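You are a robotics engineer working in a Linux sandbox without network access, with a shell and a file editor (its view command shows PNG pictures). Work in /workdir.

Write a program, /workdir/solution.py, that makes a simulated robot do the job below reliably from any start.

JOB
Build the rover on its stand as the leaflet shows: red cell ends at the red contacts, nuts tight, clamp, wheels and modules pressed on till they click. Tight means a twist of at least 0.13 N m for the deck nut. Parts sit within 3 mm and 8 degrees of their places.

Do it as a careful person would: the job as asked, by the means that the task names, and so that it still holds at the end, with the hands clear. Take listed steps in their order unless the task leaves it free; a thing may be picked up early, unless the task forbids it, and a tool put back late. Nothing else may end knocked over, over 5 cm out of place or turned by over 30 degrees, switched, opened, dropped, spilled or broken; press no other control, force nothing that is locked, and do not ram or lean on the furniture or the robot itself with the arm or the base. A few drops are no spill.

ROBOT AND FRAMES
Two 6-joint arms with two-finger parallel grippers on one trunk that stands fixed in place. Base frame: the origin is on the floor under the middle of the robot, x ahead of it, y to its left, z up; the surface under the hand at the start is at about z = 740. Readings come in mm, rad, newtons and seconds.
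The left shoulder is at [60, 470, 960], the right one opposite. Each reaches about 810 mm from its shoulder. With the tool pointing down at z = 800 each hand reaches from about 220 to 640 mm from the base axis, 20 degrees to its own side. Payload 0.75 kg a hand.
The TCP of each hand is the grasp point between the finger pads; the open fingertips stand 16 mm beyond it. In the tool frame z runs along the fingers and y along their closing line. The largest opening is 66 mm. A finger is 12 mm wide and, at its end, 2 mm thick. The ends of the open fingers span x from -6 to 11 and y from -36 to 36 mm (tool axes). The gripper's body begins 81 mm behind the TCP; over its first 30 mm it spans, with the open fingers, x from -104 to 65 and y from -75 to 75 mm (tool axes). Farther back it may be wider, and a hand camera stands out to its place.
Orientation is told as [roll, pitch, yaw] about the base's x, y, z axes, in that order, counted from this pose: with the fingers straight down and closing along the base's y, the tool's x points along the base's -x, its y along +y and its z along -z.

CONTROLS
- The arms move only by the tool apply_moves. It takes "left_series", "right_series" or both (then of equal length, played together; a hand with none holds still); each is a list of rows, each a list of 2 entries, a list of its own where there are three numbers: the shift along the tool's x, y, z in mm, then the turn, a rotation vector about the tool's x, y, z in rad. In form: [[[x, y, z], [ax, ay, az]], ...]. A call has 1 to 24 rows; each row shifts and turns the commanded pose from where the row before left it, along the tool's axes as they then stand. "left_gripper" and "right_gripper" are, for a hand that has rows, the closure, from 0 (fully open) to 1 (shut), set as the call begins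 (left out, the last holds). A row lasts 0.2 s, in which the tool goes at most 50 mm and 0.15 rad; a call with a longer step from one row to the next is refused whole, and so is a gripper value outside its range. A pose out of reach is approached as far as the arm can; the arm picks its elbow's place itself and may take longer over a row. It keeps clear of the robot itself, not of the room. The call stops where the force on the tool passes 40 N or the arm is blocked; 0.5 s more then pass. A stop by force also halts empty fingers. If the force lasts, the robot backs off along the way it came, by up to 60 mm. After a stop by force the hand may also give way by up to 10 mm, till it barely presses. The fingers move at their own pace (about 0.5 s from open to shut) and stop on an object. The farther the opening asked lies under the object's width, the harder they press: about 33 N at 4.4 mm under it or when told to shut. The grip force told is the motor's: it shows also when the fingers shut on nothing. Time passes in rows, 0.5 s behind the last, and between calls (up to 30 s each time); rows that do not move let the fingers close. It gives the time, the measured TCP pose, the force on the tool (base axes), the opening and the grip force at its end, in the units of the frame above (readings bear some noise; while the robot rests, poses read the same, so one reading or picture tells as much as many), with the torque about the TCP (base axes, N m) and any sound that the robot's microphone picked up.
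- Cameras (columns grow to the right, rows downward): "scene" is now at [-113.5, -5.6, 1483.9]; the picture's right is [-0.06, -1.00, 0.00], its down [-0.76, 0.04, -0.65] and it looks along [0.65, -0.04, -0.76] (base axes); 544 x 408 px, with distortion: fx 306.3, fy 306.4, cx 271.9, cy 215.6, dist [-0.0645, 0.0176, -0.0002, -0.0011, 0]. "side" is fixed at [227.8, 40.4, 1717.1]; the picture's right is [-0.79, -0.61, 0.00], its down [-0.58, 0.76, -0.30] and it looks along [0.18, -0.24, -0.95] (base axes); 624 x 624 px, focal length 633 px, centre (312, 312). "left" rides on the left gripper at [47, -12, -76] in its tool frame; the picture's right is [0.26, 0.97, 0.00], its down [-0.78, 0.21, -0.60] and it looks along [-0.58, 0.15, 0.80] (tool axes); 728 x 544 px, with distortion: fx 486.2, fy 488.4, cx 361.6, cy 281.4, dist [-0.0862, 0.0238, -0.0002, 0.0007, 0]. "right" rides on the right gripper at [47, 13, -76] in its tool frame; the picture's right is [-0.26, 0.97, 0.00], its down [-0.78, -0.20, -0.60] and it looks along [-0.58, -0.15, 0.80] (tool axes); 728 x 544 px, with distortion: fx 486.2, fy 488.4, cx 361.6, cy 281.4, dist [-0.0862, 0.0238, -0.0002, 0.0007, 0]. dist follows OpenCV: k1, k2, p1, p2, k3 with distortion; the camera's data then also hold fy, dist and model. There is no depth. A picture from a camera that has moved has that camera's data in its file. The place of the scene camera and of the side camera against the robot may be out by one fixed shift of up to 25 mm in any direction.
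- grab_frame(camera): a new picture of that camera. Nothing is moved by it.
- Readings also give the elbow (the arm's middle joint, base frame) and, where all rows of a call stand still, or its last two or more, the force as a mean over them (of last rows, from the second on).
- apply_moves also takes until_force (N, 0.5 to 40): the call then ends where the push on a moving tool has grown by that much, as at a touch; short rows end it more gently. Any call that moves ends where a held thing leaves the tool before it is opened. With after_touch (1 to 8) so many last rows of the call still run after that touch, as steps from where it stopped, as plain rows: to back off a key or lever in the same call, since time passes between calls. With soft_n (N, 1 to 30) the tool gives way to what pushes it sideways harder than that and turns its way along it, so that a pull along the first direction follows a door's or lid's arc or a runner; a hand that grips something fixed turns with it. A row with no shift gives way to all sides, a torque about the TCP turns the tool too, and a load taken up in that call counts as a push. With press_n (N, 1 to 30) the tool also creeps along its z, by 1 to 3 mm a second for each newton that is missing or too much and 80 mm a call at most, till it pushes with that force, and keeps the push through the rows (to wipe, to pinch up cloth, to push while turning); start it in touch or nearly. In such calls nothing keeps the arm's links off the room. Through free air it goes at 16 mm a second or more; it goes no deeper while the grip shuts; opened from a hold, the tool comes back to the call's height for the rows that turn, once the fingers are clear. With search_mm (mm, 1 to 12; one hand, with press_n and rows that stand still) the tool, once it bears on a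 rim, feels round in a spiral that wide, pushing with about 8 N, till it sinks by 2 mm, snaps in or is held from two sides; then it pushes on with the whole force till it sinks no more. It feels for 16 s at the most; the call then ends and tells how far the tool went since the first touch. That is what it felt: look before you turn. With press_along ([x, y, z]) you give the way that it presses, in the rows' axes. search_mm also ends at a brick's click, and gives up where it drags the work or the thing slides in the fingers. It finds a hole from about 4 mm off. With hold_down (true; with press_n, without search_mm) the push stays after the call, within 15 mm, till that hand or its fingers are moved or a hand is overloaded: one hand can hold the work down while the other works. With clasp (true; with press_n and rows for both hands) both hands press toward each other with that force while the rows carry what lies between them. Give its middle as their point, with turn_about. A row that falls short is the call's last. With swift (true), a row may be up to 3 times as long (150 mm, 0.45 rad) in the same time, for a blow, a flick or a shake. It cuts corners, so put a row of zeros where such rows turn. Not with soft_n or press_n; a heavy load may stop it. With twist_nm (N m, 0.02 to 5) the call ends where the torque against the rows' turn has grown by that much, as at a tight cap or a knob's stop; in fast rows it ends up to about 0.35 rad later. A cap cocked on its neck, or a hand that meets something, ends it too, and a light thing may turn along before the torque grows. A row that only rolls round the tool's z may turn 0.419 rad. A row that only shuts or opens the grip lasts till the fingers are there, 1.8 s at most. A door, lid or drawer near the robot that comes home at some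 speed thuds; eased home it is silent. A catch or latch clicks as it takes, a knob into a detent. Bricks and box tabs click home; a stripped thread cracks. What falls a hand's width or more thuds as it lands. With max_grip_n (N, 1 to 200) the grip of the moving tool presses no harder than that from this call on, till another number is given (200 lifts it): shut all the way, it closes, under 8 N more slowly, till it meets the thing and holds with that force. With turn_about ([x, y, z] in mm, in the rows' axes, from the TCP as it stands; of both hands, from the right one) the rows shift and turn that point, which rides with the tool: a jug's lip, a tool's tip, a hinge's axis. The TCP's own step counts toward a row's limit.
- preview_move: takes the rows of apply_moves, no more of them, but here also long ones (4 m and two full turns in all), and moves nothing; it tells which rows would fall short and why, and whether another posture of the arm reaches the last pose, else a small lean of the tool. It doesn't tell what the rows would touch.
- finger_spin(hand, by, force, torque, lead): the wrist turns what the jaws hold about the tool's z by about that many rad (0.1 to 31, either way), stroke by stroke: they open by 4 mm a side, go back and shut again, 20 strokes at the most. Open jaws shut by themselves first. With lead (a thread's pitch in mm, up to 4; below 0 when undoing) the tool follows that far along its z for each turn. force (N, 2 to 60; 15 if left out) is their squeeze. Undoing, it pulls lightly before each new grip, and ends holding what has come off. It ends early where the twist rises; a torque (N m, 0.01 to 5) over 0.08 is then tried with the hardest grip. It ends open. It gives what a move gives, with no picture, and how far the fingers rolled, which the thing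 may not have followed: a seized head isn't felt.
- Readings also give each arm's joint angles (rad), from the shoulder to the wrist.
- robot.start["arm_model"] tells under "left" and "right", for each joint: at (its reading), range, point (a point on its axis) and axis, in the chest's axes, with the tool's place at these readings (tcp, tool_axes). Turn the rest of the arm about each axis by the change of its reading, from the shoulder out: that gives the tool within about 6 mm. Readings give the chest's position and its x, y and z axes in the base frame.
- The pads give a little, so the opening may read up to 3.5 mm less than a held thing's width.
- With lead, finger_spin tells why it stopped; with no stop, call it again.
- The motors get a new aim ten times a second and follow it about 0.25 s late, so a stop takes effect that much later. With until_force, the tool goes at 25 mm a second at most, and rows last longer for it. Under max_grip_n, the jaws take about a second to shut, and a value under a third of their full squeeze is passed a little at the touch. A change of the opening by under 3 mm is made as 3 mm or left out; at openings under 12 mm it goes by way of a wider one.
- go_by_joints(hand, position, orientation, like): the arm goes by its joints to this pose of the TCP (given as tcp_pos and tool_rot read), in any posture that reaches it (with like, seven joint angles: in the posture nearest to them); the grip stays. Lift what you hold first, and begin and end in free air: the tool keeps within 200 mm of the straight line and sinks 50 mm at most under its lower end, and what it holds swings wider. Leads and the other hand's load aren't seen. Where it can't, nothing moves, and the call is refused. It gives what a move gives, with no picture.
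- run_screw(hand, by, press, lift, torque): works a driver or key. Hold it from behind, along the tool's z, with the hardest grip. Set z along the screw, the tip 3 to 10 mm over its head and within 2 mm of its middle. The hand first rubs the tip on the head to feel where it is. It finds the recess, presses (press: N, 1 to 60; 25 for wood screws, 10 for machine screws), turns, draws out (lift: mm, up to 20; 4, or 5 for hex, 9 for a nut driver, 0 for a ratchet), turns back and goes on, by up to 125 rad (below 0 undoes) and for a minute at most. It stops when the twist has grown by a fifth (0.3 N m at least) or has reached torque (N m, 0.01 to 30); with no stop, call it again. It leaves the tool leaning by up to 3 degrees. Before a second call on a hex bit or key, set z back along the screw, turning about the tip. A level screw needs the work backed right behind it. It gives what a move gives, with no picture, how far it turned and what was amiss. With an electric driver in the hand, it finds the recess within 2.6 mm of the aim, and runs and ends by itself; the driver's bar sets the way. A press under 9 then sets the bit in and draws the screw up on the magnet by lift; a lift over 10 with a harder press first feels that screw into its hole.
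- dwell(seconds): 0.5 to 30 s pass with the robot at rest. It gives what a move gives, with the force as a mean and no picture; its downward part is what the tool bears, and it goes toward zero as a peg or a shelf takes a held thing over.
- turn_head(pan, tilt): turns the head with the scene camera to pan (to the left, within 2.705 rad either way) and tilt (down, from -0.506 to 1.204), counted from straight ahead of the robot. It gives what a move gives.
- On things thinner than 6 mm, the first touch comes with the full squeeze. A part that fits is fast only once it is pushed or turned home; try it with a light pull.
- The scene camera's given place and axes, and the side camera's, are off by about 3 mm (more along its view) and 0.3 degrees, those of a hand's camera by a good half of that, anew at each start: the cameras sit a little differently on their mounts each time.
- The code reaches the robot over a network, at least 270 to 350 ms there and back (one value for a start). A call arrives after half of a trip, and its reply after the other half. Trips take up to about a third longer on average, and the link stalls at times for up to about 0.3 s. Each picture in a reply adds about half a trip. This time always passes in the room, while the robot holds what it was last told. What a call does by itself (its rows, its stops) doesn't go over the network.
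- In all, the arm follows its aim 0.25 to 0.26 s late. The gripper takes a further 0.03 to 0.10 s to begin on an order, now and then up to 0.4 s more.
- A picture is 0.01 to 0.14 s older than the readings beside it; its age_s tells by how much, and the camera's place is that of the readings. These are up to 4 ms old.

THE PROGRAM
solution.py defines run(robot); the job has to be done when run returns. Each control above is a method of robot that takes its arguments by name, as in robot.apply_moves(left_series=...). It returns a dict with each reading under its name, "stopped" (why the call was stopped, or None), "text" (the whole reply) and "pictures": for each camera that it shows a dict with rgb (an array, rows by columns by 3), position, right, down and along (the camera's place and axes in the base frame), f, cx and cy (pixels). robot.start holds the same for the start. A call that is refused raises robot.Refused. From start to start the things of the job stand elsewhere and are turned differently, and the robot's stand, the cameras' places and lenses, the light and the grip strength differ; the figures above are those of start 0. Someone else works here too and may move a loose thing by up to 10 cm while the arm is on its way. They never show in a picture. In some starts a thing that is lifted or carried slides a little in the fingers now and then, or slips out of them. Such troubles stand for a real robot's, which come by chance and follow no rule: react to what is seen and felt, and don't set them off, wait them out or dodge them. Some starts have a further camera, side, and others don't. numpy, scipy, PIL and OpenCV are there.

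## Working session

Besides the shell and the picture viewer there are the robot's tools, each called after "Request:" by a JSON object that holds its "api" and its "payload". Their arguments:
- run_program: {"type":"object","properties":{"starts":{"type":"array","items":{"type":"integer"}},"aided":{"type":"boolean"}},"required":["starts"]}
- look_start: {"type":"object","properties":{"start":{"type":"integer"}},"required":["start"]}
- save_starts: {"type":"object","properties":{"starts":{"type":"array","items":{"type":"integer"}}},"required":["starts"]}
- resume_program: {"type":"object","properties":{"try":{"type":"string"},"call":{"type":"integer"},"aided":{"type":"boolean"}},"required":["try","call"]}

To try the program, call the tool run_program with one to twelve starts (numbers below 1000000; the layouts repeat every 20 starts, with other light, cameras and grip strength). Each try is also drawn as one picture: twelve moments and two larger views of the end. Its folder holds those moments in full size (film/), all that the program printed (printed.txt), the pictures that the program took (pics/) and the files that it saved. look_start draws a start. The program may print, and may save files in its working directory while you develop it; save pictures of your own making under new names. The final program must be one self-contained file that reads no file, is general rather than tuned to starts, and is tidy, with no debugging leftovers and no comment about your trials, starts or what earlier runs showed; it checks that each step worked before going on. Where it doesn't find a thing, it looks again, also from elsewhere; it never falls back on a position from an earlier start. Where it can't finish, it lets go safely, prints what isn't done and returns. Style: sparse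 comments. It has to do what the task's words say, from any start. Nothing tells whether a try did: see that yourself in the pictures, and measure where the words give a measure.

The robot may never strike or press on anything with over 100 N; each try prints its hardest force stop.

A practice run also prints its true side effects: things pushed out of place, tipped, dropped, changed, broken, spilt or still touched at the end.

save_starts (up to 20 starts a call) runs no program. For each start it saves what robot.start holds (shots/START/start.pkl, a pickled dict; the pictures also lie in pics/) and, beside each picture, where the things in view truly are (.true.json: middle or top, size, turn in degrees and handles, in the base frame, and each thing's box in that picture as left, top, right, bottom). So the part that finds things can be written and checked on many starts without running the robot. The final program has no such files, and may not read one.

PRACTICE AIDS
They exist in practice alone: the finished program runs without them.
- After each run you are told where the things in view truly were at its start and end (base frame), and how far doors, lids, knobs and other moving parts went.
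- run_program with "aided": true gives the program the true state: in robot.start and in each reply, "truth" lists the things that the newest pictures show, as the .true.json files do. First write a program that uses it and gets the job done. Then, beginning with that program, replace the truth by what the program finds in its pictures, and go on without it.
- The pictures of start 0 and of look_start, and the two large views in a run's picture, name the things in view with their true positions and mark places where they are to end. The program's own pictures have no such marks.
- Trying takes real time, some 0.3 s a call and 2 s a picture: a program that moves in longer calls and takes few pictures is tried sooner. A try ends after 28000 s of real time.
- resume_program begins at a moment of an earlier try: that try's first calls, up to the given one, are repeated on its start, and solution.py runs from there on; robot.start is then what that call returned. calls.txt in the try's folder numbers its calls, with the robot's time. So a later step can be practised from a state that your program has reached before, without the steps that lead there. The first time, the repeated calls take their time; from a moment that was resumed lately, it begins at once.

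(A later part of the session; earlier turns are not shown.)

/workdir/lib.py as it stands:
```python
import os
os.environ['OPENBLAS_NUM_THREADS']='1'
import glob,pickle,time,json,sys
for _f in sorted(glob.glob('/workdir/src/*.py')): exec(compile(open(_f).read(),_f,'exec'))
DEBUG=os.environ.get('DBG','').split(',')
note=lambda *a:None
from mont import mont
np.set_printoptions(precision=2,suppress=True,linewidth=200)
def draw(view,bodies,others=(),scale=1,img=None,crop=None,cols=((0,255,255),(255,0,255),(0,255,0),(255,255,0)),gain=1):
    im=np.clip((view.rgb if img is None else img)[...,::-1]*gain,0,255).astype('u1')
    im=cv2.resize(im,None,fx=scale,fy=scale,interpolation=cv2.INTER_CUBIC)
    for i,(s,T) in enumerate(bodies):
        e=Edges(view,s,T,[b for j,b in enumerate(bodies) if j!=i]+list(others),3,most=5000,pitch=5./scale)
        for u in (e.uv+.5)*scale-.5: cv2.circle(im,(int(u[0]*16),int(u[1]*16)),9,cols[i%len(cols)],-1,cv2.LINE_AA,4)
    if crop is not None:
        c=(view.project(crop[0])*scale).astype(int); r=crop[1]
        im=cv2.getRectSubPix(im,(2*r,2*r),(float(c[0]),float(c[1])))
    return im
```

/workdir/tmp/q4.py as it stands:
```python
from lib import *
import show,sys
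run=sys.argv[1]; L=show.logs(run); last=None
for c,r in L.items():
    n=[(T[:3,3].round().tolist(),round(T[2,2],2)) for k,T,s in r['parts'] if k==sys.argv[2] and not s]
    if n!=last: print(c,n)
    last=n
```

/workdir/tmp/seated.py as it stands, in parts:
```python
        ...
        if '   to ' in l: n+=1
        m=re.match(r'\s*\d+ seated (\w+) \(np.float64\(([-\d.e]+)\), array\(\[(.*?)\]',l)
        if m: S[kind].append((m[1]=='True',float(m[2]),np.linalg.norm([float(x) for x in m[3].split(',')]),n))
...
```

Request:
{"api": "run_program", "payload": {"starts": [300,303,304,305,306,307,308,310,313,314,315,319], "aided": true}}

```text
start 300: the program ran to its end; ended at 2684 s after 1315 calls; force stops 0; side effects: none; picture: runs/035_start300/film.png
truly, at the start (base frame, mm): gear motor middle [446.0, 9.0, 759.0], turned 167.0 degrees; rover cell middle [526.0, 10.0, 757.0], turned 9.0 degrees; gear motor middle [446.0, -289.0, 759.0], turned 13.0 degrees; rover cell middle [566.0, 10.0, 757.0], turned -171.0 degrees; deck spacer middle [555.0, -401.0, 765.0], turned 28.0 degrees; deck spacer middle [407.0, -462.0, 765.0], turned -79.0 degrees; deck spacer middle [307.0, -340.0, 746.0], turned -88.0 degrees; deck spacer middle [378.0, -413.0, 765.0], turned 166.0 degrees; rover deck middle [483.0, 135.0, 772.0], turned -90.0 degrees; rover wheel middle [372.0, 2.0, 774.0], turned 77.0 degrees; rover wheel middle [372.0, -282.0, 774.0], turned 104.0 degrees; motor clamp middle [570.0, -232.0, 753.0], turned 98.0 degrees; deck nut middle [412.0, -350.0, 754.0], turned -90.0 degrees; deck nut middle [412.0, -400.0, 754.0], turned -90.0 degrees; deck nut middle [364.0, -350.0, 754.0], turned -90.0 degrees; deck nut middle [337.0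, -467.0, 754.0], turned -151.0 degrees
truly, at the end (base frame, mm): gear motor middle [487.0, -96.0, 783.0], turned 90.0 degrees; rover cell middle [438.0, -145.0, 781.0], turned 180.0 degrees; gear motor middle [486.0, -195.0, 783.0], turned 89.0 degrees; rover cell middle [402.0, -144.0, 781.0], turned -1.0 degrees; deck spacer middle [532.0, -180.0, 789.0], turned 70.0 degrees; deck spacer middle [386.0, -188.0, 789.0], turned -126.0 degrees; deck spacer middle [387.0, -100.0, 789.0], turned -98.0 degrees; deck spacer middle [532.0, -112.0, 789.0], turned -135.0 degrees; rover deck middle [459.0, -145.0, 818.0], turned -91.0 degrees; rover wheel middle [503.0, -80.0, 783.0], turned 173.0 degrees; rover wheel middle [502.0, -211.0, 783.0], turned 111.0 degrees; motor clamp middle [503.0, -146.0, 799.0], turned -91.0 degrees; deck nut middle [532.0, -180.0, 815.0], turned 158.0 degrees; deck nut middle [385.0, -188.0, 815.0], turned -131.0 degrees; deck nut middle [532.0, -112.0, 815.0], turned 163.0 degrees; deck nut middle [386.0, -100.0, 815.0], turned 7.0 degrees
Once more: the clamp was not where it should be.
Once more: the clamp lay otherwise.
Once more: stopped in row 6 (left hand): the held thing left the tool; the commanded pose is now the measured one.
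Once more: the cell was not where it should be.
Once more: the spacer lay otherwise.
Once more: the spacer was not where it should be.
Once more: stopped in row 7 (right hand): the held thing left the tool; the commanded pose is now the measured one.
Once more: the spacer was not where it should be.

start 303: the program ran to its end; ended at 2841 s after 1297 calls; force stops 0; side effects: none; picture: runs/035_start303/film.png
truly, at the start (base frame, mm): gear motor middle [396.0, 209.0, 759.0], turned 167.0 degrees; rover cell middle [476.0, 210.0, 757.0], turned 9.0 degrees; gear motor middle [396.0, -89.0, 759.0], turned 13.0 degrees; rover cell middle [516.0, 210.0, 757.0], turned -171.0 degrees; deck spacer middle [523.0, -176.0, 765.0], turned -88.0 degrees; deck spacer middle [374.0, -288.0, 765.0], turned -16.0 degrees; deck spacer middle [420.0, -155.0, 765.0], turned -90.0 degrees; deck spacer middle [398.0, -322.0, 757.0], turned -61.0 degrees; rover deck middle [433.0, 335.0, 772.0], turned -90.0 degrees; rover wheel middle [322.0, 202.0, 774.0], turned 73.0 degrees; rover wheel middle [322.0, -82.0, 774.0], turned 109.0 degrees; motor clamp middle [541.0, 17.0, 753.0], turned 85.0 degrees; deck nut middle [362.0, -150.0, 754.0], turned -90.0 degrees; deck nut middle [392.0, -221.0, 754.0], turned -97.0 degrees; deck nut middle [314.0, -150.0, 754.0], turned -90.0 degrees; deck nut middle [314.0, -200.0, 754.0], turned -90.0 degrees
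truly, at the end (base frame, mm): gear motor middle [441.0, 110.0, 783.0], turned 90.0 degrees; rover cell middle [391.0, 60.0, 781.0], turned 176.0 degrees; gear motor middle [440.0, 10.0, 783.0], turned 89.0 degrees; rover cell middle [355.0, 60.0, 781.0], turned 0.0 degrees; deck spacer middle [339.0, 17.0, 789.0], turned 27.0 degrees; deck spacer middle [485.0, 26.0, 789.0], turned -148.0 degrees; deck spacer middle [340.0, 105.0, 789.0], turned -47.0 degrees; rover deck middle [413.0, 60.0, 818.0], turned -90.0 degrees; rover wheel middle [457.0, 126.0, 783.0], turned 55.0 degrees; rover wheel middle [456.0, -6.0, 783.0], turned 88.0 degrees; motor clamp middle [456.0, 60.0, 799.0], turned 90.0 degrees; deck nut middle [485.0, 26.0, 815.0], turned 130.0 degrees; deck nut middle [339.0, 105.0, 815.0], turned 66.0 degrees; deck nut middle [485.0, 94.0, 815.0], turned -140.0 degrees; deck nut middle [339.0, 17.0, 815.0], turned -109.0 degrees; controller module middle [456.0, 60.0, 817.0], turned -91.0 degrees
Once more: the range sensor lay otherwise.

start 304: the program ran to its end; ended at 3226 s after 1616 calls; force stops 0; side effects: none; picture: runs/035_start304/film.png
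truly, at the start (base frame, mm): gear motor middle [446.0, 9.0, 759.0], turned 167.0 degrees; rover cell middle [526.0, 10.0, 757.0], turned 7.0 degrees; gear motor middle [446.0, -289.0, 759.0], turned 13.0 degrees; rover cell middle [566.0, 10.0, 757.0], turned -173.0 degrees; deck spacer middle [575.0, -411.0, 765.0], turned -119.0 degrees; deck spacer middle [510.0, -545.0, 757.0], turned -134.0 degrees; deck spacer middle [499.0, -327.0, 765.0], turned -128.0 degrees; deck spacer middle [427.0, -473.0, 765.0], turned -62.0 degrees; rover deck middle [483.0, 135.0, 772.0], turned -90.0 degrees; rover wheel middle [372.0, 2.0, 774.0], turned 71.0 degrees; rover wheel middle [372.0, -282.0, 774.0], turned 111.0 degrees; motor clamp middle [560.0, -305.0, 753.0], turned -90.0 degrees; deck nut middle [412.0, -350.0, 754.0], turned -90.0 degrees; deck nut middle [429.0, -556.0, 746.0], turned 88.0 degrees; deck nut middle [364.0, -350.0, 754.0], turned -90.0 degrees; deck nut middle [335.0, -475.0, 754.0], turned 80.0 degrees
truly, at the end (base frame, mm): gear motor middle [490.0, -90.0, 783.0], turned 90.0 degrees; rover cell middle [441.0, -139.0, 781.0], turned 178.0 degrees; gear motor middle [489.0, -190.0, 783.0], turned 89.0 degrees; rover cell middle [405.0, -139.0, 781.0], turned -1.0 degrees; deck spacer middle [536.0, -107.0, 789.0], turned -93.0 degrees; deck spacer middle [389.0, -95.0, 789.0], turned 98.0 degrees; deck spacer middle [535.0, -174.0, 789.0], turned -81.0 degrees; deck spacer middle [389.0, -183.0, 789.0], turned 151.0 degrees; rover deck middle [461.0, -140.0, 818.0], turned -91.0 degrees; rover wheel middle [507.0, -75.0, 783.0], turned 101.0 degrees; rover wheel middle [504.0, -206.0, 783.0], turned 97.0 degrees; motor clamp middle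 [506.0, -140.0, 799.0], turned -91.0 degrees; deck nut middle [534.0, -175.0, 815.0], turned 54.0 degrees; deck nut middle [389.0, -95.0, 815.0], turned -97.0 degrees; deck nut middle [535.0, -107.0, 815.0], turned 139.0 degrees; deck nut middle [388.0, -183.0, 815.0], turned 79.0 degrees
Once more: the fingers came off the nut.
Once more: the nut was not where it should be.
Once more: the nut was not where it should be.
Once more: stopped in row 1 (right hand): the held thing left the tool; the commanded pose is now the measured one.
Once more: the range sensor was not where it should be.

start 305: the program ran to its end; ended at 3032 s after 1428 calls; force stops 0; side effects: none; picture: runs/035_start305/film.png
truly, at the start (base frame, mm): gear motor middle [446.0, 109.0, 759.0], turned 167.0 degrees; rover cell middle [526.0, 110.0, 757.0], turned 24.0 degrees; gear motor middle [446.0, -189.0, 759.0], turned 12.0 degrees; rover cell middle [566.0, 110.0, 757.0], turned -156.0 degrees; deck spacer middle [349.0, -282.0, 765.0], turned 175.0 degrees; deck spacer middle [471.0, -382.0, 765.0], turned -39.0 degrees; deck spacer middle [408.0, -284.0, 765.0], turned 150.0 degrees; deck spacer middle [355.0, -419.0, 757.0], turned 131.0 degrees; rover deck middle [483.0, 235.0, 772.0], turned -90.0 degrees; rover wheel middle [372.0, 102.0, 774.0], turned 84.0 degrees; rover wheel middle [372.0, -182.0, 774.0], turned 97.0 degrees; motor clamp middle [560.0, -205.0, 753.0], turned -90.0 degrees; deck nut middle [465.0, -272.0, 754.0], turned -178.0 degrees; deck nut middle [450.0, -333.0, 754.0], turned 65.0 degrees; deck nut middle [364.0, -250.0, 754.0], turned -90.0 degrees; deck nut middle [342.0, -368.0, 754.0], turned 21.0 degrees
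truly, at the end (base frame, mm): gear motor middle [490.0, 9.0, 783.0], turned 90.0 degrees; rover cell middle [440.0, -40.0, 781.0], turned 179.0 degrees; gear motor middle [488.0, -90.0, 783.0], turned 89.0 degrees; rover cell middle [404.0, -40.0, 781.0], turned -1.0 degrees; deck spacer middle [535.0, -7.0, 789.0], turned 99.0 degrees; deck spacer middle [388.0, -84.0, 789.0], turned 53.0 degrees; deck spacer middle [535.0, -75.0, 789.0], turned -150.0 degrees; deck spacer middle [388.0, 5.0, 789.0], turned 129.0 degrees; rover deck middle [461.0, -41.0, 818.0], turned -91.0 degrees; rover wheel middle [506.0, 25.0, 783.0], turned 174.0 degrees; rover wheel middle [504.0, -107.0, 783.0], turned 115.0 degrees; motor clamp middle [505.0, -41.0, 799.0], turned -90.0 degrees; deck nut middle [534.0, -75.0, 815.0], turned 139.0 degrees; deck nut middle [388.0, -84.0, 815.0], turned 7.0 degrees; deck nut middle [534.0, -7.0, 815.0], turned 60.0 degrees; deck nut middle [389.0, 4.0, 815.0], turned 149.0 degrees

start 306: the program ran to its end; ended at 2886 s after 1361 calls; force stops 0; side effects: none; picture: runs/035_start306/film.png
truly, at the start (base frame, mm): gear motor middle [496.0, 59.0, 759.0], turned 167.0 degrees; rover cell middle [576.0, 60.0, 757.0], turned 11.0 degrees; gear motor middle [496.0, -239.0, 759.0], turned 13.0 degrees; rover cell middle [616.0, 60.0, 757.0], turned -169.0 degrees; deck spacer middle [593.0, -367.0, 765.0], turned -63.0 degrees; deck spacer middle [494.0, -358.0, 765.0], turned -5.0 degrees; deck spacer middle [520.0, -305.0, 765.0], turned -90.0 degrees; deck spacer middle [465.0, -504.0, 757.0], turned -91.0 degrees; rover deck middle [533.0, 185.0, 772.0], turned -90.0 degrees; rover wheel middle [422.0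, 52.0, 774.0], turned 76.0 degrees; rover wheel middle [422.0, -232.0, 774.0], turned 105.0 degrees; motor clamp middle [531.0, -178.0, 753.0], turned -10.0 degrees; deck nut middle [462.0, -300.0, 754.0], turned -90.0 degrees; deck nut middle [462.0, -350.0, 754.0], turned -90.0 degrees; deck nut middle [391.0, -294.0, 754.0], turned -173.0 degrees; deck nut middle [401.0, -362.0, 754.0], turned -2.0 degrees
truly, at the end (base frame, mm): gear motor middle [541.0, -40.0, 783.0], turned 90.0 degrees; rover cell middle [492.0, -88.0, 781.0], turned 179.0 degrees; gear motor middle [540.0, -139.0, 783.0], turned 89.0 degrees; rover cell middle [455.0, -88.0, 781.0], turned -1.0 degrees; deck spacer middle [586.0, -56.0, 789.0], turned -95.0 degrees; deck spacer middle [438.0, -132.0, 789.0], turned 23.0 degrees; deck spacer middle [584.0, -124.0, 789.0], turned -75.0 degrees; deck spacer middle [440.0, -44.0, 789.0], turned 69.0 degrees; rover deck middle [512.0, -89.0, 818.0], turned -91.0 degrees; rover wheel middle [557.0, -24.0, 783.0], turned 177.0 degrees; rover wheel middle [556.0, -155.0, 783.0], turned 122.0 degrees; motor clamp middle [556.0, -90.0, 799.0], turned 89.0 degrees; deck nut middle [585.0, -124.0, 815.0], turned 93.0 degrees; deck nut middle [439.0, -132.0, 815.0], turned -178.0 degrees; deck nut middle [586.0, -56.0, 815.0], turned 14.0 degrees; deck nut middle [440.0, -44.0, 815.0], turned -120.0 degrees
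Once more: the motor lay otherwise.
Once more: the motor lay otherwise.

start 307: the program ran to its end; ended at 3866 s after 1891 calls; force stops 0; side effects: none; picture: runs/035_start307/film.png
truly, at the start (base frame, mm): gear motor middle [396.0, 109.0, 759.0], turned 167.0 degrees; rover cell middle [476.0, 110.0, 757.0], turned -1.0 degrees; gear motor middle [396.0, -189.0, 759.0], turned 13.0 degrees; rover cell middle [516.0, 110.0, 757.0], turned 179.0 degrees; deck spacer middle [526.0, -302.0, 765.0], turned 131.0 degrees; deck spacer middle [389.0, -378.0, 765.0], turned 84.0 degrees; deck spacer middle [414.0, -268.0, 765.0], turned 27.0 degrees; deck spacer middle [343.0, -384.0, 765.0], turned -55.0 degrees; rover deck middle [433.0, 235.0, 772.0], turned -90.0 degrees; rover wheel middle [322.0, 102.0, 774.0], turned 74.0 degrees; rover wheel middle [322.0, -182.0, 774.0], turned 106.0 degrees; motor clamp middle [521.0, -169.0, 753.0], turned -107.0 degrees; deck nut middle [380.0, -278.0, 754.0], turned 2.0 degrees; deck nut middle [380.0, -342.0, 754.0], turned -137.0 degrees; deck nut middle [292.0, -247.0, 754.0], turned 36.0 degrees; deck nut middle [314.0, -300.0, 754.0], turned -90.0 degrees
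truly, at the end (base frame, mm): gear motor middle [441.0, 10.0, 783.0], turned 90.0 degrees; rover cell middle [391.0, -39.0, 781.0], turned 179.0 degrees; gear motor middle [440.0, -89.0, 783.0], turned 90.0 degrees; rover cell middle [355.0, -39.0, 781.0], turned 0.0 degrees; deck spacer middle [485.0, -6.0, 789.0], turned 174.0 degrees; deck spacer middle [339.0, -83.0, 789.0], turned -51.0 degrees; deck spacer middle [485.0, -73.0, 789.0], turned -53.0 degrees; deck spacer middle [339.0, 5.0, 789.0], turned 123.0 degrees; rover deck middle [411.0, -40.0, 818.0], turned -90.0 degrees; rover wheel middle [457.0, 26.0, 783.0], turned 92.0 degrees; rover wheel middle [456.0, -105.0, 783.0], turned 104.0 degrees; motor clamp middle [456.0, -39.0, 799.0], turned -90.0 degrees; deck nut middle [536.0, -58.0, 754.0], turned -176.0 degrees; deck nut middle [485.0, -5.0, 815.0], turned -122.0 degrees; deck nut middle [505.0, -79.0, 754.0], turned -104.0 degrees; deck nut middle [485.0, -73.0, 815.0], turned 105.0 degrees
Once more: the nut was not where it should be.
Once more: the nut was not where it should be.
Once more: the nut was not where it should be.
Once more: the nut was not where it should be.
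Once more: the nut was not where it should be.
Once more: the nut was not where it should be.
Once more: the nut was not where it should be.
Once more: the nut was not where it should be.
Once more: the nut was not where it should be.
Once more: the nut was not where it should be.
Once more: the nut was not where it should be.
Once more: the nut was not where it should be.
Once more: the nut was not where it should be.
Once more: the nut was not where it should be.

start 308: the program ran to its end; ended at 2714 s after 1315 calls; force stops 0; side effects: none; picture: runs/035_start308/film.png
truly, at the start (base frame, mm): gear motor middle [446.0, 9.0, 759.0], turned 167.0 degrees; rover cell middle [526.0, 10.0, 757.0], turned 8.0 degrees; gear motor middle [446.0, -289.0, 759.0], turned 13.0 degrees; rover cell middle [566.0, 10.0, 757.0], turned -172.0 degrees; deck spacer middle [558.0, -407.0, 765.0], turned 36.0 degrees; deck spacer middle [473.0, -498.0, 757.0], turned -23.0 degrees; deck spacer middle [470.0, -355.0, 765.0], turned -90.0 degrees; deck spacer middle [435.0, -471.0, 765.0], turned -18.0 degrees; rover deck middle [483.0, 135.0, 772.0], turned -90.0 degrees; rover wheel middle [372.0, 2.0, 774.0], turned 72.0 degrees; rover wheel middle [372.0, -282.0, 774.0], turned 109.0 degrees; motor clamp middle [562.0, -290.0, 753.0], turned 76.0 degrees; deck nut middle [423.0, -354.0, 754.0], turned 100.0 degrees; deck nut middle [412.0, -400.0, 754.0], turned -90.0 degrees; deck nut middle [364.0, -350.0, 754.0], turned -90.0 degrees; deck nut middle [336.0, -451.0, 754.0], turned 148.0 degrees
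truly, at the end (base frame, mm): gear motor middle [490.0, -90.0, 783.0], turned 89.0 degrees; rover cell middle [440.0, -140.0, 781.0], turned -173.0 degrees; gear motor middle [488.0, -190.0, 783.0], turned 89.0 degrees; rover cell middle [404.0, -139.0, 781.0], turned -1.0 degrees; deck spacer middle [534.0, -106.0, 789.0], turned 22.0 degrees; deck spacer middle [389.0, -95.0, 789.0], turned -40.0 degrees; deck spacer middle [534.0, -174.0, 789.0], turned -62.0 degrees; deck spacer middle [387.0, -183.0, 789.0], turned 177.0 degrees; rover deck middle [461.0, -139.0, 818.0], turned -91.0 degrees; rover wheel middle [507.0, -75.0, 783.0], turned 177.0 degrees; rover wheel middle [504.0, -206.0, 783.0], turned 122.0 degrees; motor clamp middle [505.0, -140.0, 799.0], turned 89.0 degrees; deck nut middle [534.0, -175.0, 815.0], turned -112.0 degrees; deck nut middle [388.0, -183.0, 815.0], turned -12.0 degrees; deck nut middle [535.0, -107.0, 815.0], turned 141.0 degrees; deck nut middle [389.0, -95.0, 815.0], turned 144.0 degrees
Once more: the range sensor lay otherwise.

start 310: the program ran to its end; ended at 3035 s after 1428 calls; force stops 0; side effects: none; picture: runs/035_start310/film.png
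truly, at the start (base frame, mm): gear motor middle [546.0, 159.0, 759.0], turned 167.0 degrees; rover cell middle [626.0, 160.0, 757.0], turned 9.0 degrees; gear motor middle [546.0, -139.0, 759.0], turned 13.0 degrees; rover cell middle [666.0, 160.0, 757.0], turned -171.0 degrees; deck spacer middle [667.0, -251.0, 765.0], turned 25.0 degrees; deck spacer middle [604.0, -349.0, 757.0], turned 156.0 degrees; deck spacer middle [455.0, -183.0, 765.0], turned 124.0 degrees; deck spacer middle [520.0, -312.0, 765.0], turned 26.0 degrees; rover deck middle [583.0, 285.0, 772.0], turned -90.0 degrees; rover wheel middle [472.0, 152.0, 774.0], turned 77.0 degrees; rover wheel middle [472.0, -132.0, 774.0], turned 104.0 degrees; motor clamp middle [633.0, -105.0, 753.0], turned -132.0 degrees; deck nut middle [514.0, -189.0, 754.0], turned 77.0 degrees; deck nut middle [525.0, -265.0, 754.0], turned 165.0 degrees; deck nut middle [472.0, -233.0, 754.0], turned -55.0 degrees; deck nut middle [449.0, -328.0, 754.0], turned -44.0 degrees
truly, at the end (base frame, mm): gear motor middle [565.0, 57.0, 783.0], turned 90.0 degrees; rover cell middle [516.0, 7.0, 781.0], turned 175.0 degrees; gear motor middle [565.0, -42.0, 783.0], turned 90.0 degrees; rover cell middle [481.0, 7.0, 781.0], turned -180.0 degrees; deck spacer middle [610.0, -27.0, 789.0], turned -35.0 degrees; deck spacer middle [464.0, 51.0, 789.0], turned 176.0 degrees; deck spacer middle [610.0, 42.0, 789.0], turned 144.0 degrees; deck spacer middle [465.0, -37.0, 789.0], turned 96.0 degrees; rover deck middle [537.0, 7.0, 818.0], turned -90.0 degrees; rover wheel middle [581.0, 73.0, 783.0], turned 85.0 degrees; rover wheel middle [581.0, -58.0, 783.0], turned 81.0 degrees; motor clamp middle [581.0, 7.0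, 799.0], turned -90.0 degrees; deck nut middle [610.0, -27.0, 815.0], turned -78.0 degrees; deck nut middle [464.0, -37.0, 815.0], turned 31.0 degrees; deck nut middle [610.0, 41.0, 815.0], turned 14.0 degrees; deck nut middle [464.0, 51.0, 815.0], turned 86.0 degrees
Once more: the motor was not where it should be.

start 313: the program ran to its end; ended at 3414 s after 1645 calls; force stops 0; side effects: none; picture: runs/035_start313/film.png
truly, at the start (base frame, mm): gear motor middle [496.0, 109.0, 759.0], turned 167.0 degrees; rover cell middle [576.0, 110.0, 757.0], turned 19.0 degrees; gear motor middle [496.0, -189.0, 759.0], turned 12.0 degrees; rover cell middle [616.0, 110.0, 757.0], turned -161.0 degrees; deck spacer middle [576.0, -223.0, 765.0], turned 46.0 degrees; deck spacer middle [557.0, -449.0, 757.0], turned 92.0 degrees; deck spacer middle [471.0, -284.0, 765.0], turned 30.0 degrees; deck spacer middle [402.0, -334.0, 765.0], turned 174.0 degrees; rover deck middle [533.0, 235.0, 772.0], turned -90.0 degrees; rover wheel middle [422.0, 102.0, 774.0], turned 81.0 degrees; rover wheel middle [422.0, -182.0, 774.0], turned 100.0 degrees; motor clamp middle [610.0, -205.0, 753.0], turned -90.0 degrees; deck nut middle [462.0, -250.0, 754.0], turned -90.0 degrees; deck nut middle [506.0, -360.0, 754.0], turned -37.0 degrees; deck nut middle [389.0, -234.0, 754.0], turned -89.0 degrees; deck nut middle [386.0, -369.0, 754.0], turned -159.0 degrees
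truly, at the end (base frame, mm): gear motor middle [531.0, 11.0, 783.0], turned 90.0 degrees; rover cell middle [482.0, -39.0, 781.0], turned -180.0 degrees; gear motor middle [532.0, -89.0, 783.0], turned 90.0 degrees; rover cell middle [446.0, -39.0, 781.0], turned 0.0 degrees; deck spacer middle [576.0, -72.0, 789.0], turned -4.0 degrees; deck spacer middle [430.0, 5.0, 789.0], turned -154.0 degrees; deck spacer middle [576.0, -5.0, 789.0], turned -10.0 degrees; deck spacer middle [430.0, -83.0, 789.0], turned -82.0 degrees; rover deck middle [503.0, -39.0, 818.0], turned -90.0 degrees; rover wheel middle [547.0, 27.0, 783.0], turned 72.0 degrees; rover wheel middle [548.0, -104.0, 783.0], turned 104.0 degrees; motor clamp middle [547.0, -39.0, 799.0], turned -90.0 degrees; deck nut middle [576.0, -5.0, 815.0], turned -150.0 degrees; deck nut middle [430.0, -83.0, 815.0], turned -141.0 degrees; deck nut middle [576.0, -73.0, 815.0], turned -92.0 degrees; deck nut middle [430.0, 5.0, 815.0], turned 102.0 degrees
Once more: the motor was not where it should be.

start 314: the program ran to its end; ended at 2987 s after 1469 calls; force stops 0; side effects: none; picture: runs/035_start314/film.png
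truly, at the start (base frame, mm): gear motor middle [446.0, 209.0, 759.0], turned 167.0 degrees; rover cell middle [526.0, 210.0, 757.0], turned 8.0 degrees; gear motor middle [446.0, -89.0, 759.0], turned 13.0 degrees; rover cell middle [566.0, 210.0, 757.0], turned -172.0 degrees; deck spacer middle [512.0, -155.0, 765.0], turned -90.0 degrees; deck spacer middle [387.0, -241.0, 765.0], turned -83.0 degrees; deck spacer middle [556.0, -202.0, 765.0], turned -157.0 degrees; deck spacer middle [432.0, -350.0, 757.0], turned 93.0 degrees; rover deck middle [483.0, 335.0, 772.0], turned -90.0 degrees; rover wheel middle [372.0, 202.0, 774.0], turned 74.0 degrees; rover wheel middle [372.0, -82.0, 774.0], turned 108.0 degrees; motor clamp middle [537.0, -65.0, 753.0], turned 110.0 degrees; deck nut middle [412.0, -150.0, 754.0], turned -90.0 degrees; deck nut middle [425.0, -268.0, 754.0], turned -170.0 degrees; deck nut middle [330.0, -152.0, 754.0], turned -13.0 degrees; deck nut middle [364.0, -200.0, 754.0], turned -90.0 degrees
truly, at the end (base frame, mm): gear motor middle [490.0, 109.0, 783.0], turned 90.0 degrees; rover cell middle [440.0, 60.0, 781.0], turned 178.0 degrees; gear motor middle [490.0, 10.0, 783.0], turned 90.0 degrees; rover cell middle [405.0, 60.0, 781.0], turned 0.0 degrees; deck spacer middle [535.0, 26.0, 789.0], turned -93.0 degrees; deck spacer middle [389.0, 16.0, 789.0], turned -38.0 degrees; deck spacer middle [535.0, 94.0, 789.0], turned -52.0 degrees; deck spacer middle [389.0, 104.0, 789.0], turned 116.0 degrees; rover deck middle [462.0, 59.0, 818.0], turned -90.0 degrees; rover wheel middle [506.0, 125.0, 783.0], turned 110.0 degrees; rover wheel middle [506.0, -6.0, 783.0], turned 6.0 degrees; motor clamp middle [506.0, 60.0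, 799.0], turned 90.0 degrees; deck nut middle [535.0, 26.0, 815.0], turned -177.0 degrees; deck nut middle [389.0, 103.0, 815.0], turned -131.0 degrees; deck nut middle [535.0, 94.0, 815.0], turned 22.0 degrees; deck nut middle [389.0, 15.0, 815.0], turned 56.0 degrees
Once more: the deck was not where it should be.

start 315: the program ran to its end; ended at 2823 s after 1340 calls; force stops 0; side effects: none; picture: runs/035_start315/film.png
truly, at the start (base frame, mm): gear motor middle [396.0, 109.0, 759.0], turned 167.0 degrees; rover cell middle [476.0, 110.0, 757.0], turned 0.0 degrees; gear motor middle [396.0, -189.0, 759.0], turned 13.0 degrees; rover cell middle [516.0, 110.0, 757.0], turned 180.0 degrees; deck spacer middle [510.0, -311.0, 765.0], turned 12.0 degrees; deck spacer middle [299.0, -354.0, 765.0], turned 105.0 degrees; deck spacer middle [440.0, -239.0, 765.0], turned 65.0 degrees; deck spacer middle [458.0, -351.0, 765.0], turned 144.0 degrees; rover deck middle [433.0, 235.0, 772.0], turned -90.0 degrees; rover wheel middle [322.0, 102.0, 774.0], turned 71.0 degrees; rover wheel middle [322.0, -182.0, 774.0], turned 109.0 degrees; motor clamp middle [532.0, -205.0, 753.0], turned 99.0 degrees; deck nut middle [362.0, -250.0, 754.0], turned -90.0 degrees; deck nut middle [396.0, -293.0, 754.0], turned -111.0 degrees; deck nut middle [305.0, -222.0, 754.0], turned -59.0 degrees; deck nut middle [303.0, -313.0, 754.0], turned 118.0 degrees
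truly, at the end (base frame, mm): gear motor middle [440.0, 11.0, 783.0], turned 90.0 degrees; rover cell middle [391.0, -38.0, 781.0], turned 179.0 degrees; gear motor middle [439.0, -89.0, 783.0], turned 89.0 degrees; rover cell middle [355.0, -38.0, 781.0], turned -1.0 degrees; deck spacer middle [485.0, -5.0, 789.0], turned 40.0 degrees; deck spacer middle [339.0, -82.0, 789.0], turned 151.0 degrees; deck spacer middle [484.0, -74.0, 789.0], turned 75.0 degrees; deck spacer middle [339.0, 6.0, 789.0], turned -67.0 degrees; rover deck middle [411.0, -39.0, 818.0], turned -91.0 degrees; rover wheel middle [457.0, 26.0, 783.0], turned 77.0 degrees; rover wheel middle [455.0, -105.0, 783.0], turned 103.0 degrees; motor clamp middle [455.0, -39.0, 799.0], turned -91.0 degrees; deck nut middle [484.0, -74.0, 815.0], turned 101.0 degrees; deck nut middle [338.0, -82.0, 815.0], turned 68.0 degrees; deck nut middle [485.0, -6.0, 815.0], turned -171.0 degrees; deck nut middle [339.0, 6.0, 815.0], turned -93.0 degrees
Once more: the fingers came off the nut.
Once more: the nut was not where it should be.
Once more: the nut was not where it should be.

start 319: the program ran to its end; ended at 72 s after 37 calls; force stops 0; side effects: none; picture: runs/035_start319/film.png
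truly, at the start (base frame, mm): gear motor middle [446.0, 109.0, 759.0], turned 167.0 degrees; rover cell middle [526.0, 110.0, 757.0], turned 9.0 degrees; gear motor middle [446.0, -189.0, 759.0], turned 13.0 degrees; rover cell middle [566.0, 110.0, 757.0], turned -171.0 degrees; deck spacer middle [563.0, -345.0, 765.0], turned 55.0 degrees; deck spacer middle [419.0, -397.0, 757.0], turned 45.0 degrees; deck spacer middle [575.0, -297.0, 765.0], turned -31.0 degrees; deck spacer middle [479.0, -443.0, 757.0], turned -158.0 degrees; rover deck middle [483.0, 235.0, 772.0], turned -90.0 degrees; rover wheel middle [372.0, 102.0, 774.0], turned 67.0 degrees; rover wheel middle [372.0, -182.0, 774.0], turned 116.0 degrees; motor clamp middle [530.0, -180.0, 753.0], turned -70.0 degrees; deck nut middle [435.0, -248.0, 754.0], turned 3.0 degrees; deck nut middle [470.0, -398.0, 750.0], turned -12.0 degrees; deck nut middle [375.0, -247.0, 754.0], turned -15.0 degrees; deck nut middle [379.0, -399.0, 748.0], turned 78.0 degrees
truly, at the end (base frame, mm): gear motor middle [446.0, 109.0, 759.0], turned 167.0 degrees; rover cell middle [526.0, 110.0, 757.0], turned 9.0 degrees; gear motor middle [446.0, -189.0, 759.0], turned 13.0 degrees; rover cell middle [566.0, 110.0, 757.0], turned -171.0 degrees; deck spacer middle [563.0, -345.0, 765.0], turned 55.0 degrees; deck spacer middle [419.0, -397.0, 757.0], turned 45.0 degrees; deck spacer middle [575.0, -297.0, 765.0], turned -31.0 degrees; deck spacer middle [479.0, -443.0, 757.0], turned -158.0 degrees; rover deck middle [483.0, 235.0, 772.0], turned -90.0 degrees; rover wheel middle [372.0, 102.0, 774.0], turned 67.0 degrees; rover wheel middle [372.0, -182.0, 774.0], turned 116.0 degrees; motor clamp middle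 [530.0, -180.0, 753.0], turned -70.0 degrees; deck nut middle [435.0, -248.0, 754.0], turned 3.0 degrees; deck nut middle [470.0, -398.0, 750.0], turned -12.0 degrees; deck nut middle [375.0, -247.0, 754.0], turned -15.0 degrees; deck nut middle [379.0, -399.0, 748.0], turned 78.0 degrees
Once more: no plan.
Once more: no plan.
Once more: no plan.
Once more: no plan.
Once more: no plan.
Once more: no plan.
Once more: no plan.
Once more: no plan.
Once more: no plan.
Once more: no plan.
Once more: no plan.
Once more: no plan.
```

```bash
cd /workdir; grep -c DONE runs/035*/out.txt | tr '\n' ' '; f(){ cat runs/035_start$1/out.txt | sed 's/np.float64//g; s/array//g; s/  */ /g' | awk -v a=$2 -v b=$3 '($1>=a && $1<=b) ' | grep -v -e stroke -e " look" $4 | cut -c1-160; echo; }; grep -n "TROUBLE\|saved 1[1-4]" runs/035_start307/out.txt | head -20; f 307 820 1130 | head -120
```

```text
runs/035_start300/out.txt:20 runs/035_start303/out.txt:20 runs/035_start304/out.txt:20 runs/035_start305/out.txt:20 runs/035_start306/out.txt:20 runs/035_start307/out.txt:14 runs/035_start308/out.txt:20 runs/035_start310/out.txt:20 runs/035_start313/out.txt:20 runs/035_start314/out.txt:20 runs/035_start315/out.txt:20 runs/035_start319/out.txt:0 424:495 == saved 11 call 495 real 734 cpu 93
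474:544 TROUBLE the nut was not where it should be 
548:672 TROUBLE the nut was not where it should be 
611:808 == saved 12 call 808 real 1241 cpu 128
677:972 == saved 13 call 972 real 1576 cpu 133
724:1073 TROUBLE the nut was not where it should be 
773:1171 TROUBLE the nut was not where it should be 
818:1268 TROUBLE the nut was not where it should be 
826:1279 TROUBLE the nut was not where it should be 
868:1365 TROUBLE the nut was not where it should be 
917:1465 TROUBLE the nut was not where it should be 
925:1475 TROUBLE the nut was not where it should be 
975:1578 TROUBLE the nut was not where it should be 
1020:1676 TROUBLE the nut was not where it should be 
1066:1774 TROUBLE the nut was not where it should be 
1113:1874 TROUBLE the nut was not where it should be 
1126:1889 TROUBLE the nut was not where it should be 
822 at grasp [-1.28 2.21 0.38 -0. -0. -0. ] [-1.5 -0.3 0.6]
823 width 20.3 21.8
826 mark 0 0.00 [0. 0. 0.]
826 load 59 0.42 0.43 [-0.96 0.2 -0.38 -0.04 -0.36 -0.02] [-1.09 0.17 -0.19 -0.04 -2.02 -0.02]
828 to 8.0 0.0 8.90 [0.16 0.11 0. ] [-2.5 -4. 1.2]
829 mark 0 0.00 [0. 0. 0.]
829 load 59 0.51 0.51 [-1.01 0.2 -0.38 -0.11 -0.03 -0.06] [-1.1 0.19 -0.26 -0.3 2.13 -0.17]
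830 to 5.5 0.0 5.33 [-0.14 1.79 0. ] [1.5 0.7 1.1]
831 to 3.2 0.0 1.83 [0.26 0.31 0. ] [-2. -3. 0.3]
832 to 1.0 0.0 1.22 [-0.84 1.6 0. ] [-0.9 -1.9 0.6]
833 to -0.3 0.0 -1.05 [-0.86 1.31 0. ] [-4.7 -3.9 0.4]
834 to -2.1 0.0 -1.14 [-0.84 1.34 0. ] [-4.7 -5.2 2.6]
835 to -2.1 1.5 -1.20 [-0.66 1.32 0. ] [-6.5 -6.5 4.5]
836 mark 0 0.00 [0. 0. 0.]
836 load 58 0.48 0.51 [-1.03 0.15 -0.38 -0.11 -1.51 -0.06] [ -1.13 0.08 -0.2 0. -35.47 0.01]
836 seated False ((-0.3364642489046048), ([-0.17, 0.3 , 0. ])) [-6.5 -6.5 4.5]
840 inspect (93, (0.53), ([-0.13, -0.18, -0.06, 2.48, -4.54, 0. ])) (94, (0.62), ([ -0.14, -0.18, -0.31, 17.81, -47.51, -0.02]))
848 gauge 218 0.46 [-0.04 0.07 0.3 ]
972 gauge 218 0.46 [-0.14 0.02 0.5 ]
972 DONE nut
972 == saved 13 call 972 real 1576 cpu 133
975 mark 24 0.38 [ 0.76 0.46 -0. ]
975 plan nut
1073 TROUBLE the nut was not where it should be 
1077 mark 24 0.44 [ 0.05 -0.03 -0. ]
1077 plan nut
1077 plan nut
1077 plan nut
1077 plan nut
```

```bash
cd /workdir && f(){ cat runs/035_start$1/out.txt | sed 's/np.float64//g; s/array//g; s/  */ /g' | awk -v a=$2 -v b=$3 '($1>=a && $1<=b) ' | grep -v -e stroke -e " look" $4 | cut -c1-160; echo; }; f 307 495 700; ./py tmp/q4.py 035_start307 nut | sed 's/np.float64//g'| head -20; grep -n "TROUBLE" runs/035_start3{04,15,00}/out.txt | cut -c1-120
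```

```text
495 inspect (900, (0.53), ([-0.81, 0.75, 0.07, -0.64, 1.25, -1.11])) (900, (0.53), ([-0.82, 0.77, 0.09, -0.89, 0.98, -0.98]))
495 DONE deck
495 == saved 11 call 495 real 734 cpu 93
500 mark 31 0.52 [ 0.69 -0.77 0. ]
500 plan nut right True ((0.4097926556193315), 0) 0.0 [-0.34 0. -0.94] [ 0.33 0.09 -0.94] [ 72.97 -33.84 73.9 ] [ 6.52 0. 10.27]
502 review nut True 0.56 [ 0.03 -0.09 -0.07 0. 0. 0. ]
504 review nut True 0.55 [ 0.02 0.03 0.01 -0. -0. 0. ]
509 at grasp [-0.43 -0.03 -0.06 -0. -0. 0. ] [ 0.6 -0.1 1.3]
510 width 20.9 21.8
514 mark 16 0.55 [-0.16 -0.08 -0. ]
514 load 68 0.45 0.45 [-0.6 0.01 -0.27 -0.14 0.71 -0.05] [-0.75 -0.01 -0.07 -0.4 4.2 -0.14]
516 to 8.0 0.0 8.96 [-0.16 1.06 0. ] [-2.4 -2.9 1.9]
517 mark 0 0.00 [0. 0. 0.]
517 load 68 0.50 0.48 [-0.61 -0.08 -0.23 0.02 -1.59 0.01] [ -1.2 -0.12 0.76 -0.78 -20.37 -0.29]
518 to 5.5 0.0 4.94 [-0.94 0.58 0. ] [2. 1.6 1.3]
519 to 3.2 0.0 2.86 [-0.9 0.48 0. ] [-3.7 -3.6 0.7]
520 to 1.0 0.0 1.93 [ 0.39 -0. 0. ] [-2.6 -2.4 0.6]
521 to -0.3 0.0 -0.79 [-0.38 0.41 0. ] [-3.3 -3.8 0.2]
522 mark 0 0.00 [0. 0. 0.]
522 load 69 0.45 0.46 [-1.06 -0.07 -0.53 0.11 -1.85 0.04] [ -1.36 -0.08 -0.1 -0.52 -41.17 -0.19]
522 seated False ((-0.13956213748323876), ([-1.66, 1.51, 0. ])) [-3.3 -3.8 0.2]
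523 to -1.1 0.0 -1.67 [-2.08 2.1 0. ] [-4.3 -4.5 1.7]
524 to -2.7 1.5 -1.68 [-2.12 2.12 0. ] [-1.9 -2. -2.4]
525 to -2.7 3.0 -1.73 [-2.02 2.11 0. ] [-1.3 0.4 2.8]
526 to -2.7 4.5 -1.67 [-2.09 1.94 0. ] [-2.3 -0.2 2.3]
527 mark 0 0.00 [0. 0. 0.]
527 load 69 0.46 0.44 [-1.1 -0.06 -0.51 0.16 -2.07 0.06] [ -1.48 -0.06 0.06 -0.63 -37.39 -0.23]
527 seated False ((-1.1163622036443712), ([-1.71, 1.63, 0. ])) [-2.3 -0.2 2.3]
529 mark 0 0.00 [0. 0. 0.]
529 load 69 0.49 0.49 [-1.09 -0.05 -0.49 0.14 -0.71 0.05] [ -1.47 -0.07 0.08 -0.26 -32.7 -0.09]
530 to 3.2 0.0 3.59 [1.59 0.4 0. ] [-1.4 -1.3 -1.6]
531 to 1.0 0.0 -0.37 [-0.25 -0.49 0. ] [4.8 4.6 0.8]
532 to -0.3 0.0 -0.24 [ 0.02 -0.24 0. ] [ 3.5 2.6 -1.1]
533 mark 0 0.00 [0. 0. 0.]
533 load 69 0.49 0.49 [-1.1 -0.04 -0.51 0.18 -1.38 0.07] [ -1.42 -0.04 -0.04 -0.25 -26.77 -0.09]
533 seated False ((0.36774006032815976), ([ 0.74, -1.04, 0. ])) [ 3.5 2.6 -1.1]
537 inspect (87, (0.02), ([ 0.15, 0. , -0. , -0.02, 0.25, 0. ])) (85, (0.06), ([ 0.89, 0.9 , 0.22, -6.24, -1.17, -0. ]))
540 inspect (101, (0.0), ([-0. , -0.01, 0. , 0.04, 0.01, -0. ])) (96, (0.05), ([ -2.6 , 0.67, -0.48, -4.26, -10.04, -0.01]))
542 inspect (92, (0.01), ([-0.07, 0.16, 0.01, -0.29, -0.08, 0. ])) (92, (0.03), ([-0.44, 0.51, 0.04, -2.83, -0.69, 0. ]))
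544 TROUBLE the nut was not where it should be 
546 mark 31 0.41 [0.02 0.39 0. ]
546 plan nut
546 plan nut right True ((0.3045550680922588), 0) 0.0 [-0.28 0.04 -0.96] [ 0.09 0.33 -0.94] [ 74.41 -35.67 73.9 ] [ 6.52 0. 10.27]
549 review nut True 0.58 [-0.15 -0.07 -0.74 -0.02 0.06 0. ]
551 review nut True 0.58 [-0. -0.01 -0. -0. 0. 0. ]
557 at grasp [ 0.38 0.47 -0.4 -0.01 -0. -0. ] [ 1.1 0.3 -0.3]
558 width 20.6 21.8
561 mark 11 0.19 [ 0.02 -0.1 -0. ]
561 load 60 0.38 0.50 [ 0.4 -0. 0.39 -0.28 3.19 -0.1 ] [-0.35 -0.31 2.35 0.47 51.63 0.15]
563 to 8.0 0.0 7.58 [-1.32 -0.43 0. ] [0.8 0.2 0.7]
564 mark 0 0.00 [0. 0. 0.]
564 load 68 0.54 0.56 [ 0.37 0.01 0.34 -0.14 2.09 -0.05] [ 0.26 -0.02 0.54 -0.11 21.83 -0.04]
565 to 5.5 0.0 3.30 [-1.79 -1.26 0. ] [-2. -2.2 0.9]
566 to 3.2 0.0 4.06 [0.47 0.16 0. ] [-3.7 -2.7 0.1]
567 to 1.0 0.0 2.07 [0.05 0.21 0. ] [-4.4 -4. 0.4]
568 to -0.3 0.0 0.34 [0.22 0.1 0. ] [-4.3 -3.7 0.9]
569 mark 0 0.00 [0. 0. 0.]
569 load 63 0.53 0.55 [ 0.38 -0. 0.32 -0.04 1.63 -0.01] [ 0.34 -0.02 0.4 0.33 19.64 0.12]
569 seated False ((0.9354986841964461), ([ 0.88, -0.1 , 0. ])) [-4.3 -3.7 0.9]
573 inspect (88, (0.05), ([ 0.11, 0.09, -0.01, -0.15, 0.18, -0. ])) (89, (0.09), ([ 0.05, 1.92, 1.33, 29.19, -5.91, 0.14]))
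575 inspect (95, (0.0), ([-0.01, -0.02, 0. , -0.01, 0. , -0. ])) (95, (0.06), ([-0. , 2.5 , -0.51, -4.65, 1.75, -0.01]))
578 inspect (95, (0.02), ([-0.2 , 0.09, -0.01, -0.11, -0.35, 0. ])) (95, (0.04), ([-0.61, 0.59, -0.1 , -0.51, -0.48, -0. ]))
672 TROUBLE the nut was not where it should be 
675 mark 31 0.51 [-0.74 1.09 -0. ]
675 plan nut
675 plan nut right True ((0.3071194318752752), 0) 0.0 [-0.27 -0.13 -0.95] [ 0.09 0.33 -0.94] [ 73.26 -34.48 73.91] [ 6.52 0. 10.27]
677 review nut True 0.71 [ 0.1 -0.13 0.18 -0. 0. 0. ]
679 review nut True 0.68 [-0.08 0.03 -0.63 0. 0.04 0. ]
684 at grasp [-0.28 0.16 -0.76 -0. 0.01 0. ] [ 0.4 -0.4 1. ]
685 width 20.6 21.8
688 mark 0 0.00 [0. 0. 0.]
688 load 63 0.42 0.49 [-0.51 -0.1 0.13 -0.07 2.17 -0.02] [-1.03 -0.28 1.3 1.14 27.45 0.38]
690 to 8.0 0.0 5.04 [ 0.47 -0.78 0. ] [ 1.1 0.4 -0.1]
691 mark 0 0.00 [0. 0. 0.]
691 load 69 0.50 0.54 [-0.52 0.04 -0.15 -0.03 0.79 -0.01] [-0.73 0.02 0.16 0.17 2.36 0.06]
692 to 5.5 0.0 4.77 [ 0.23 -1.25 0. ] [-0.3 -0.9 0.7]
693 to 3.2 0.0 4.90 [0.12 0.22 0. ] [-4.5 -4.1 0.3]
694 to 1.0 0.0 3.49 [1.47 1.36 0. ] [-0.1 -0.2 0.1]
695 to -0.3 0.0 0.73 [1.28 1.32 0. ] [0.8 0.2 1.3]
696 to -0.3 0.0 0.10 [-0.4 1.43 0. ] [-0.3 0. 1.1]
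697 to -0.9 0.0 -0.13 [-0.24 1.01 0. ] [-1.8 -0.7 0.9]
698 to -1.1 1.5 -1.12 [-0.48 0.98 0. ] [-5.4 -4.2 1.9]
699 to -2.1 3.0 -1.18 [-0.26 0.98 0. ] [-4.1 -3.7 8.5]

8 []
38 [([-31.0, -302.0, 9.0], (1.0)), ([-97.0, -260.0, 9.0], (1.0)), ([-31.0, -238.0, 8.0], (1.0)), ([-119.0, -207.0, 9.0], (1.0))]
514 [([-31.0, -302.0, 9.0], (1.0)), ([-97.0, -260.0, 9.0], (1.0)), ([-119.0, -207.0, 9.0], (1.0))]
546 [([-31.0, -302.0, 9.0], (1.0)), ([-97.0, -260.0, 9.0], (1.0)), ([-119.0, -207.0, 9.0], (1.0)), ([125.0, -18.0, 8.0], (1.0))]
551 [([-31.0, -302.0, 9.0], (1.0)), ([-97.0, -260.0, 9.0], (1.0)), ([-119.0, -207.0, 8.0], (1.0)), ([125.0, -18.0, 8.0], (1.0))]
561 [([-31.0, -302.0, 9.0], (1.0)), ([-97.0, -260.0, 9.0], (1.0)), ([125.0, -18.0, 8.0], (1.0))]
688 [([-31.0, -302.0, 9.0], (1.0)), ([125.0, -18.0, 8.0], (1.0))]
826 [([125.0, -18.0, 8.0], (1.0))]
977 []
979 [([125.0, -18.0, 8.0], (1.0))]
1077 [([125.0, -18.0, 8.0], (1.0)), ([94.0, -39.0, 4.0], (-1.0))]
1079 [([125.0, -18.0, 8.0], (1.0))]
1176 []
1178 [([125.0, -18.0, 8.0], (1.0))]
1273 []
1275 [([125.0, -18.0, 8.0], (1.0))]
1281 [([125.0, -18.0, 8.0], (1.0)), ([94.0, -39.0, 6.0], (-1.0))]
1283 [([125.0, -18.0, 8.0], (1.0))]
1368 [([125.0, -18.0, 8.0], (1.0)), ([94.0, -39.0, 6.0], (1.0))]
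1370 [([125.0, -18.0, 8.0], (1.0))]
runs/035_start304/out.txt:783:1140 TROUBLE the fingers came off the nut 
runs/035_start304/out.txt:826:1229 TROUBLE the nut was not where it should be 
runs/035_start304/out.txt:837:1249 TROUBLE the nut was not where it should be 
runs/035_start304/out.txt:1016:1574 TROUBLE stopped in row 1 (right hand): the held thing left the tool; the commanded p
runs/035_start304/out.txt:1019:1582 TROUBLE the range sensor was not where it should be 
runs/035_start315/out.txt:555:791 TROUBLE the fingers came off the nut 
runs/035_start315/out.txt:602:887 TROUBLE the nut was not where it should be 
runs/035_start315/out.txt:663:1029 TROUBLE the nut was not where it should be 
runs/035_start300/out.txt:104:128 TROUBLE the clamp was not where it should be 
runs/035_start300/out.txt:108:133 TROUBLE the clamp lay otherwise 
runs/035_start300/out.txt:258:300 TROUBLE stopped in row 6 (left hand): the held thing left the tool; the commanded pose
runs/035_start300/out.txt:260:306 TROUBLE the cell was not where it should be 
runs/035_start300/out.txt:337:402 TROUBLE the spacer lay otherwise 
runs/035_start300/out.txt:403:470 TROUBLE the spacer was not where it should be 
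runs/035_start300/out.txt:412:482 TROUBLE stopped in row 7 (right hand): the held thing left the tool; the commanded pos
runs/035_start300/out.txt:415:490 TROUBLE the spacer was not where it should be 
```

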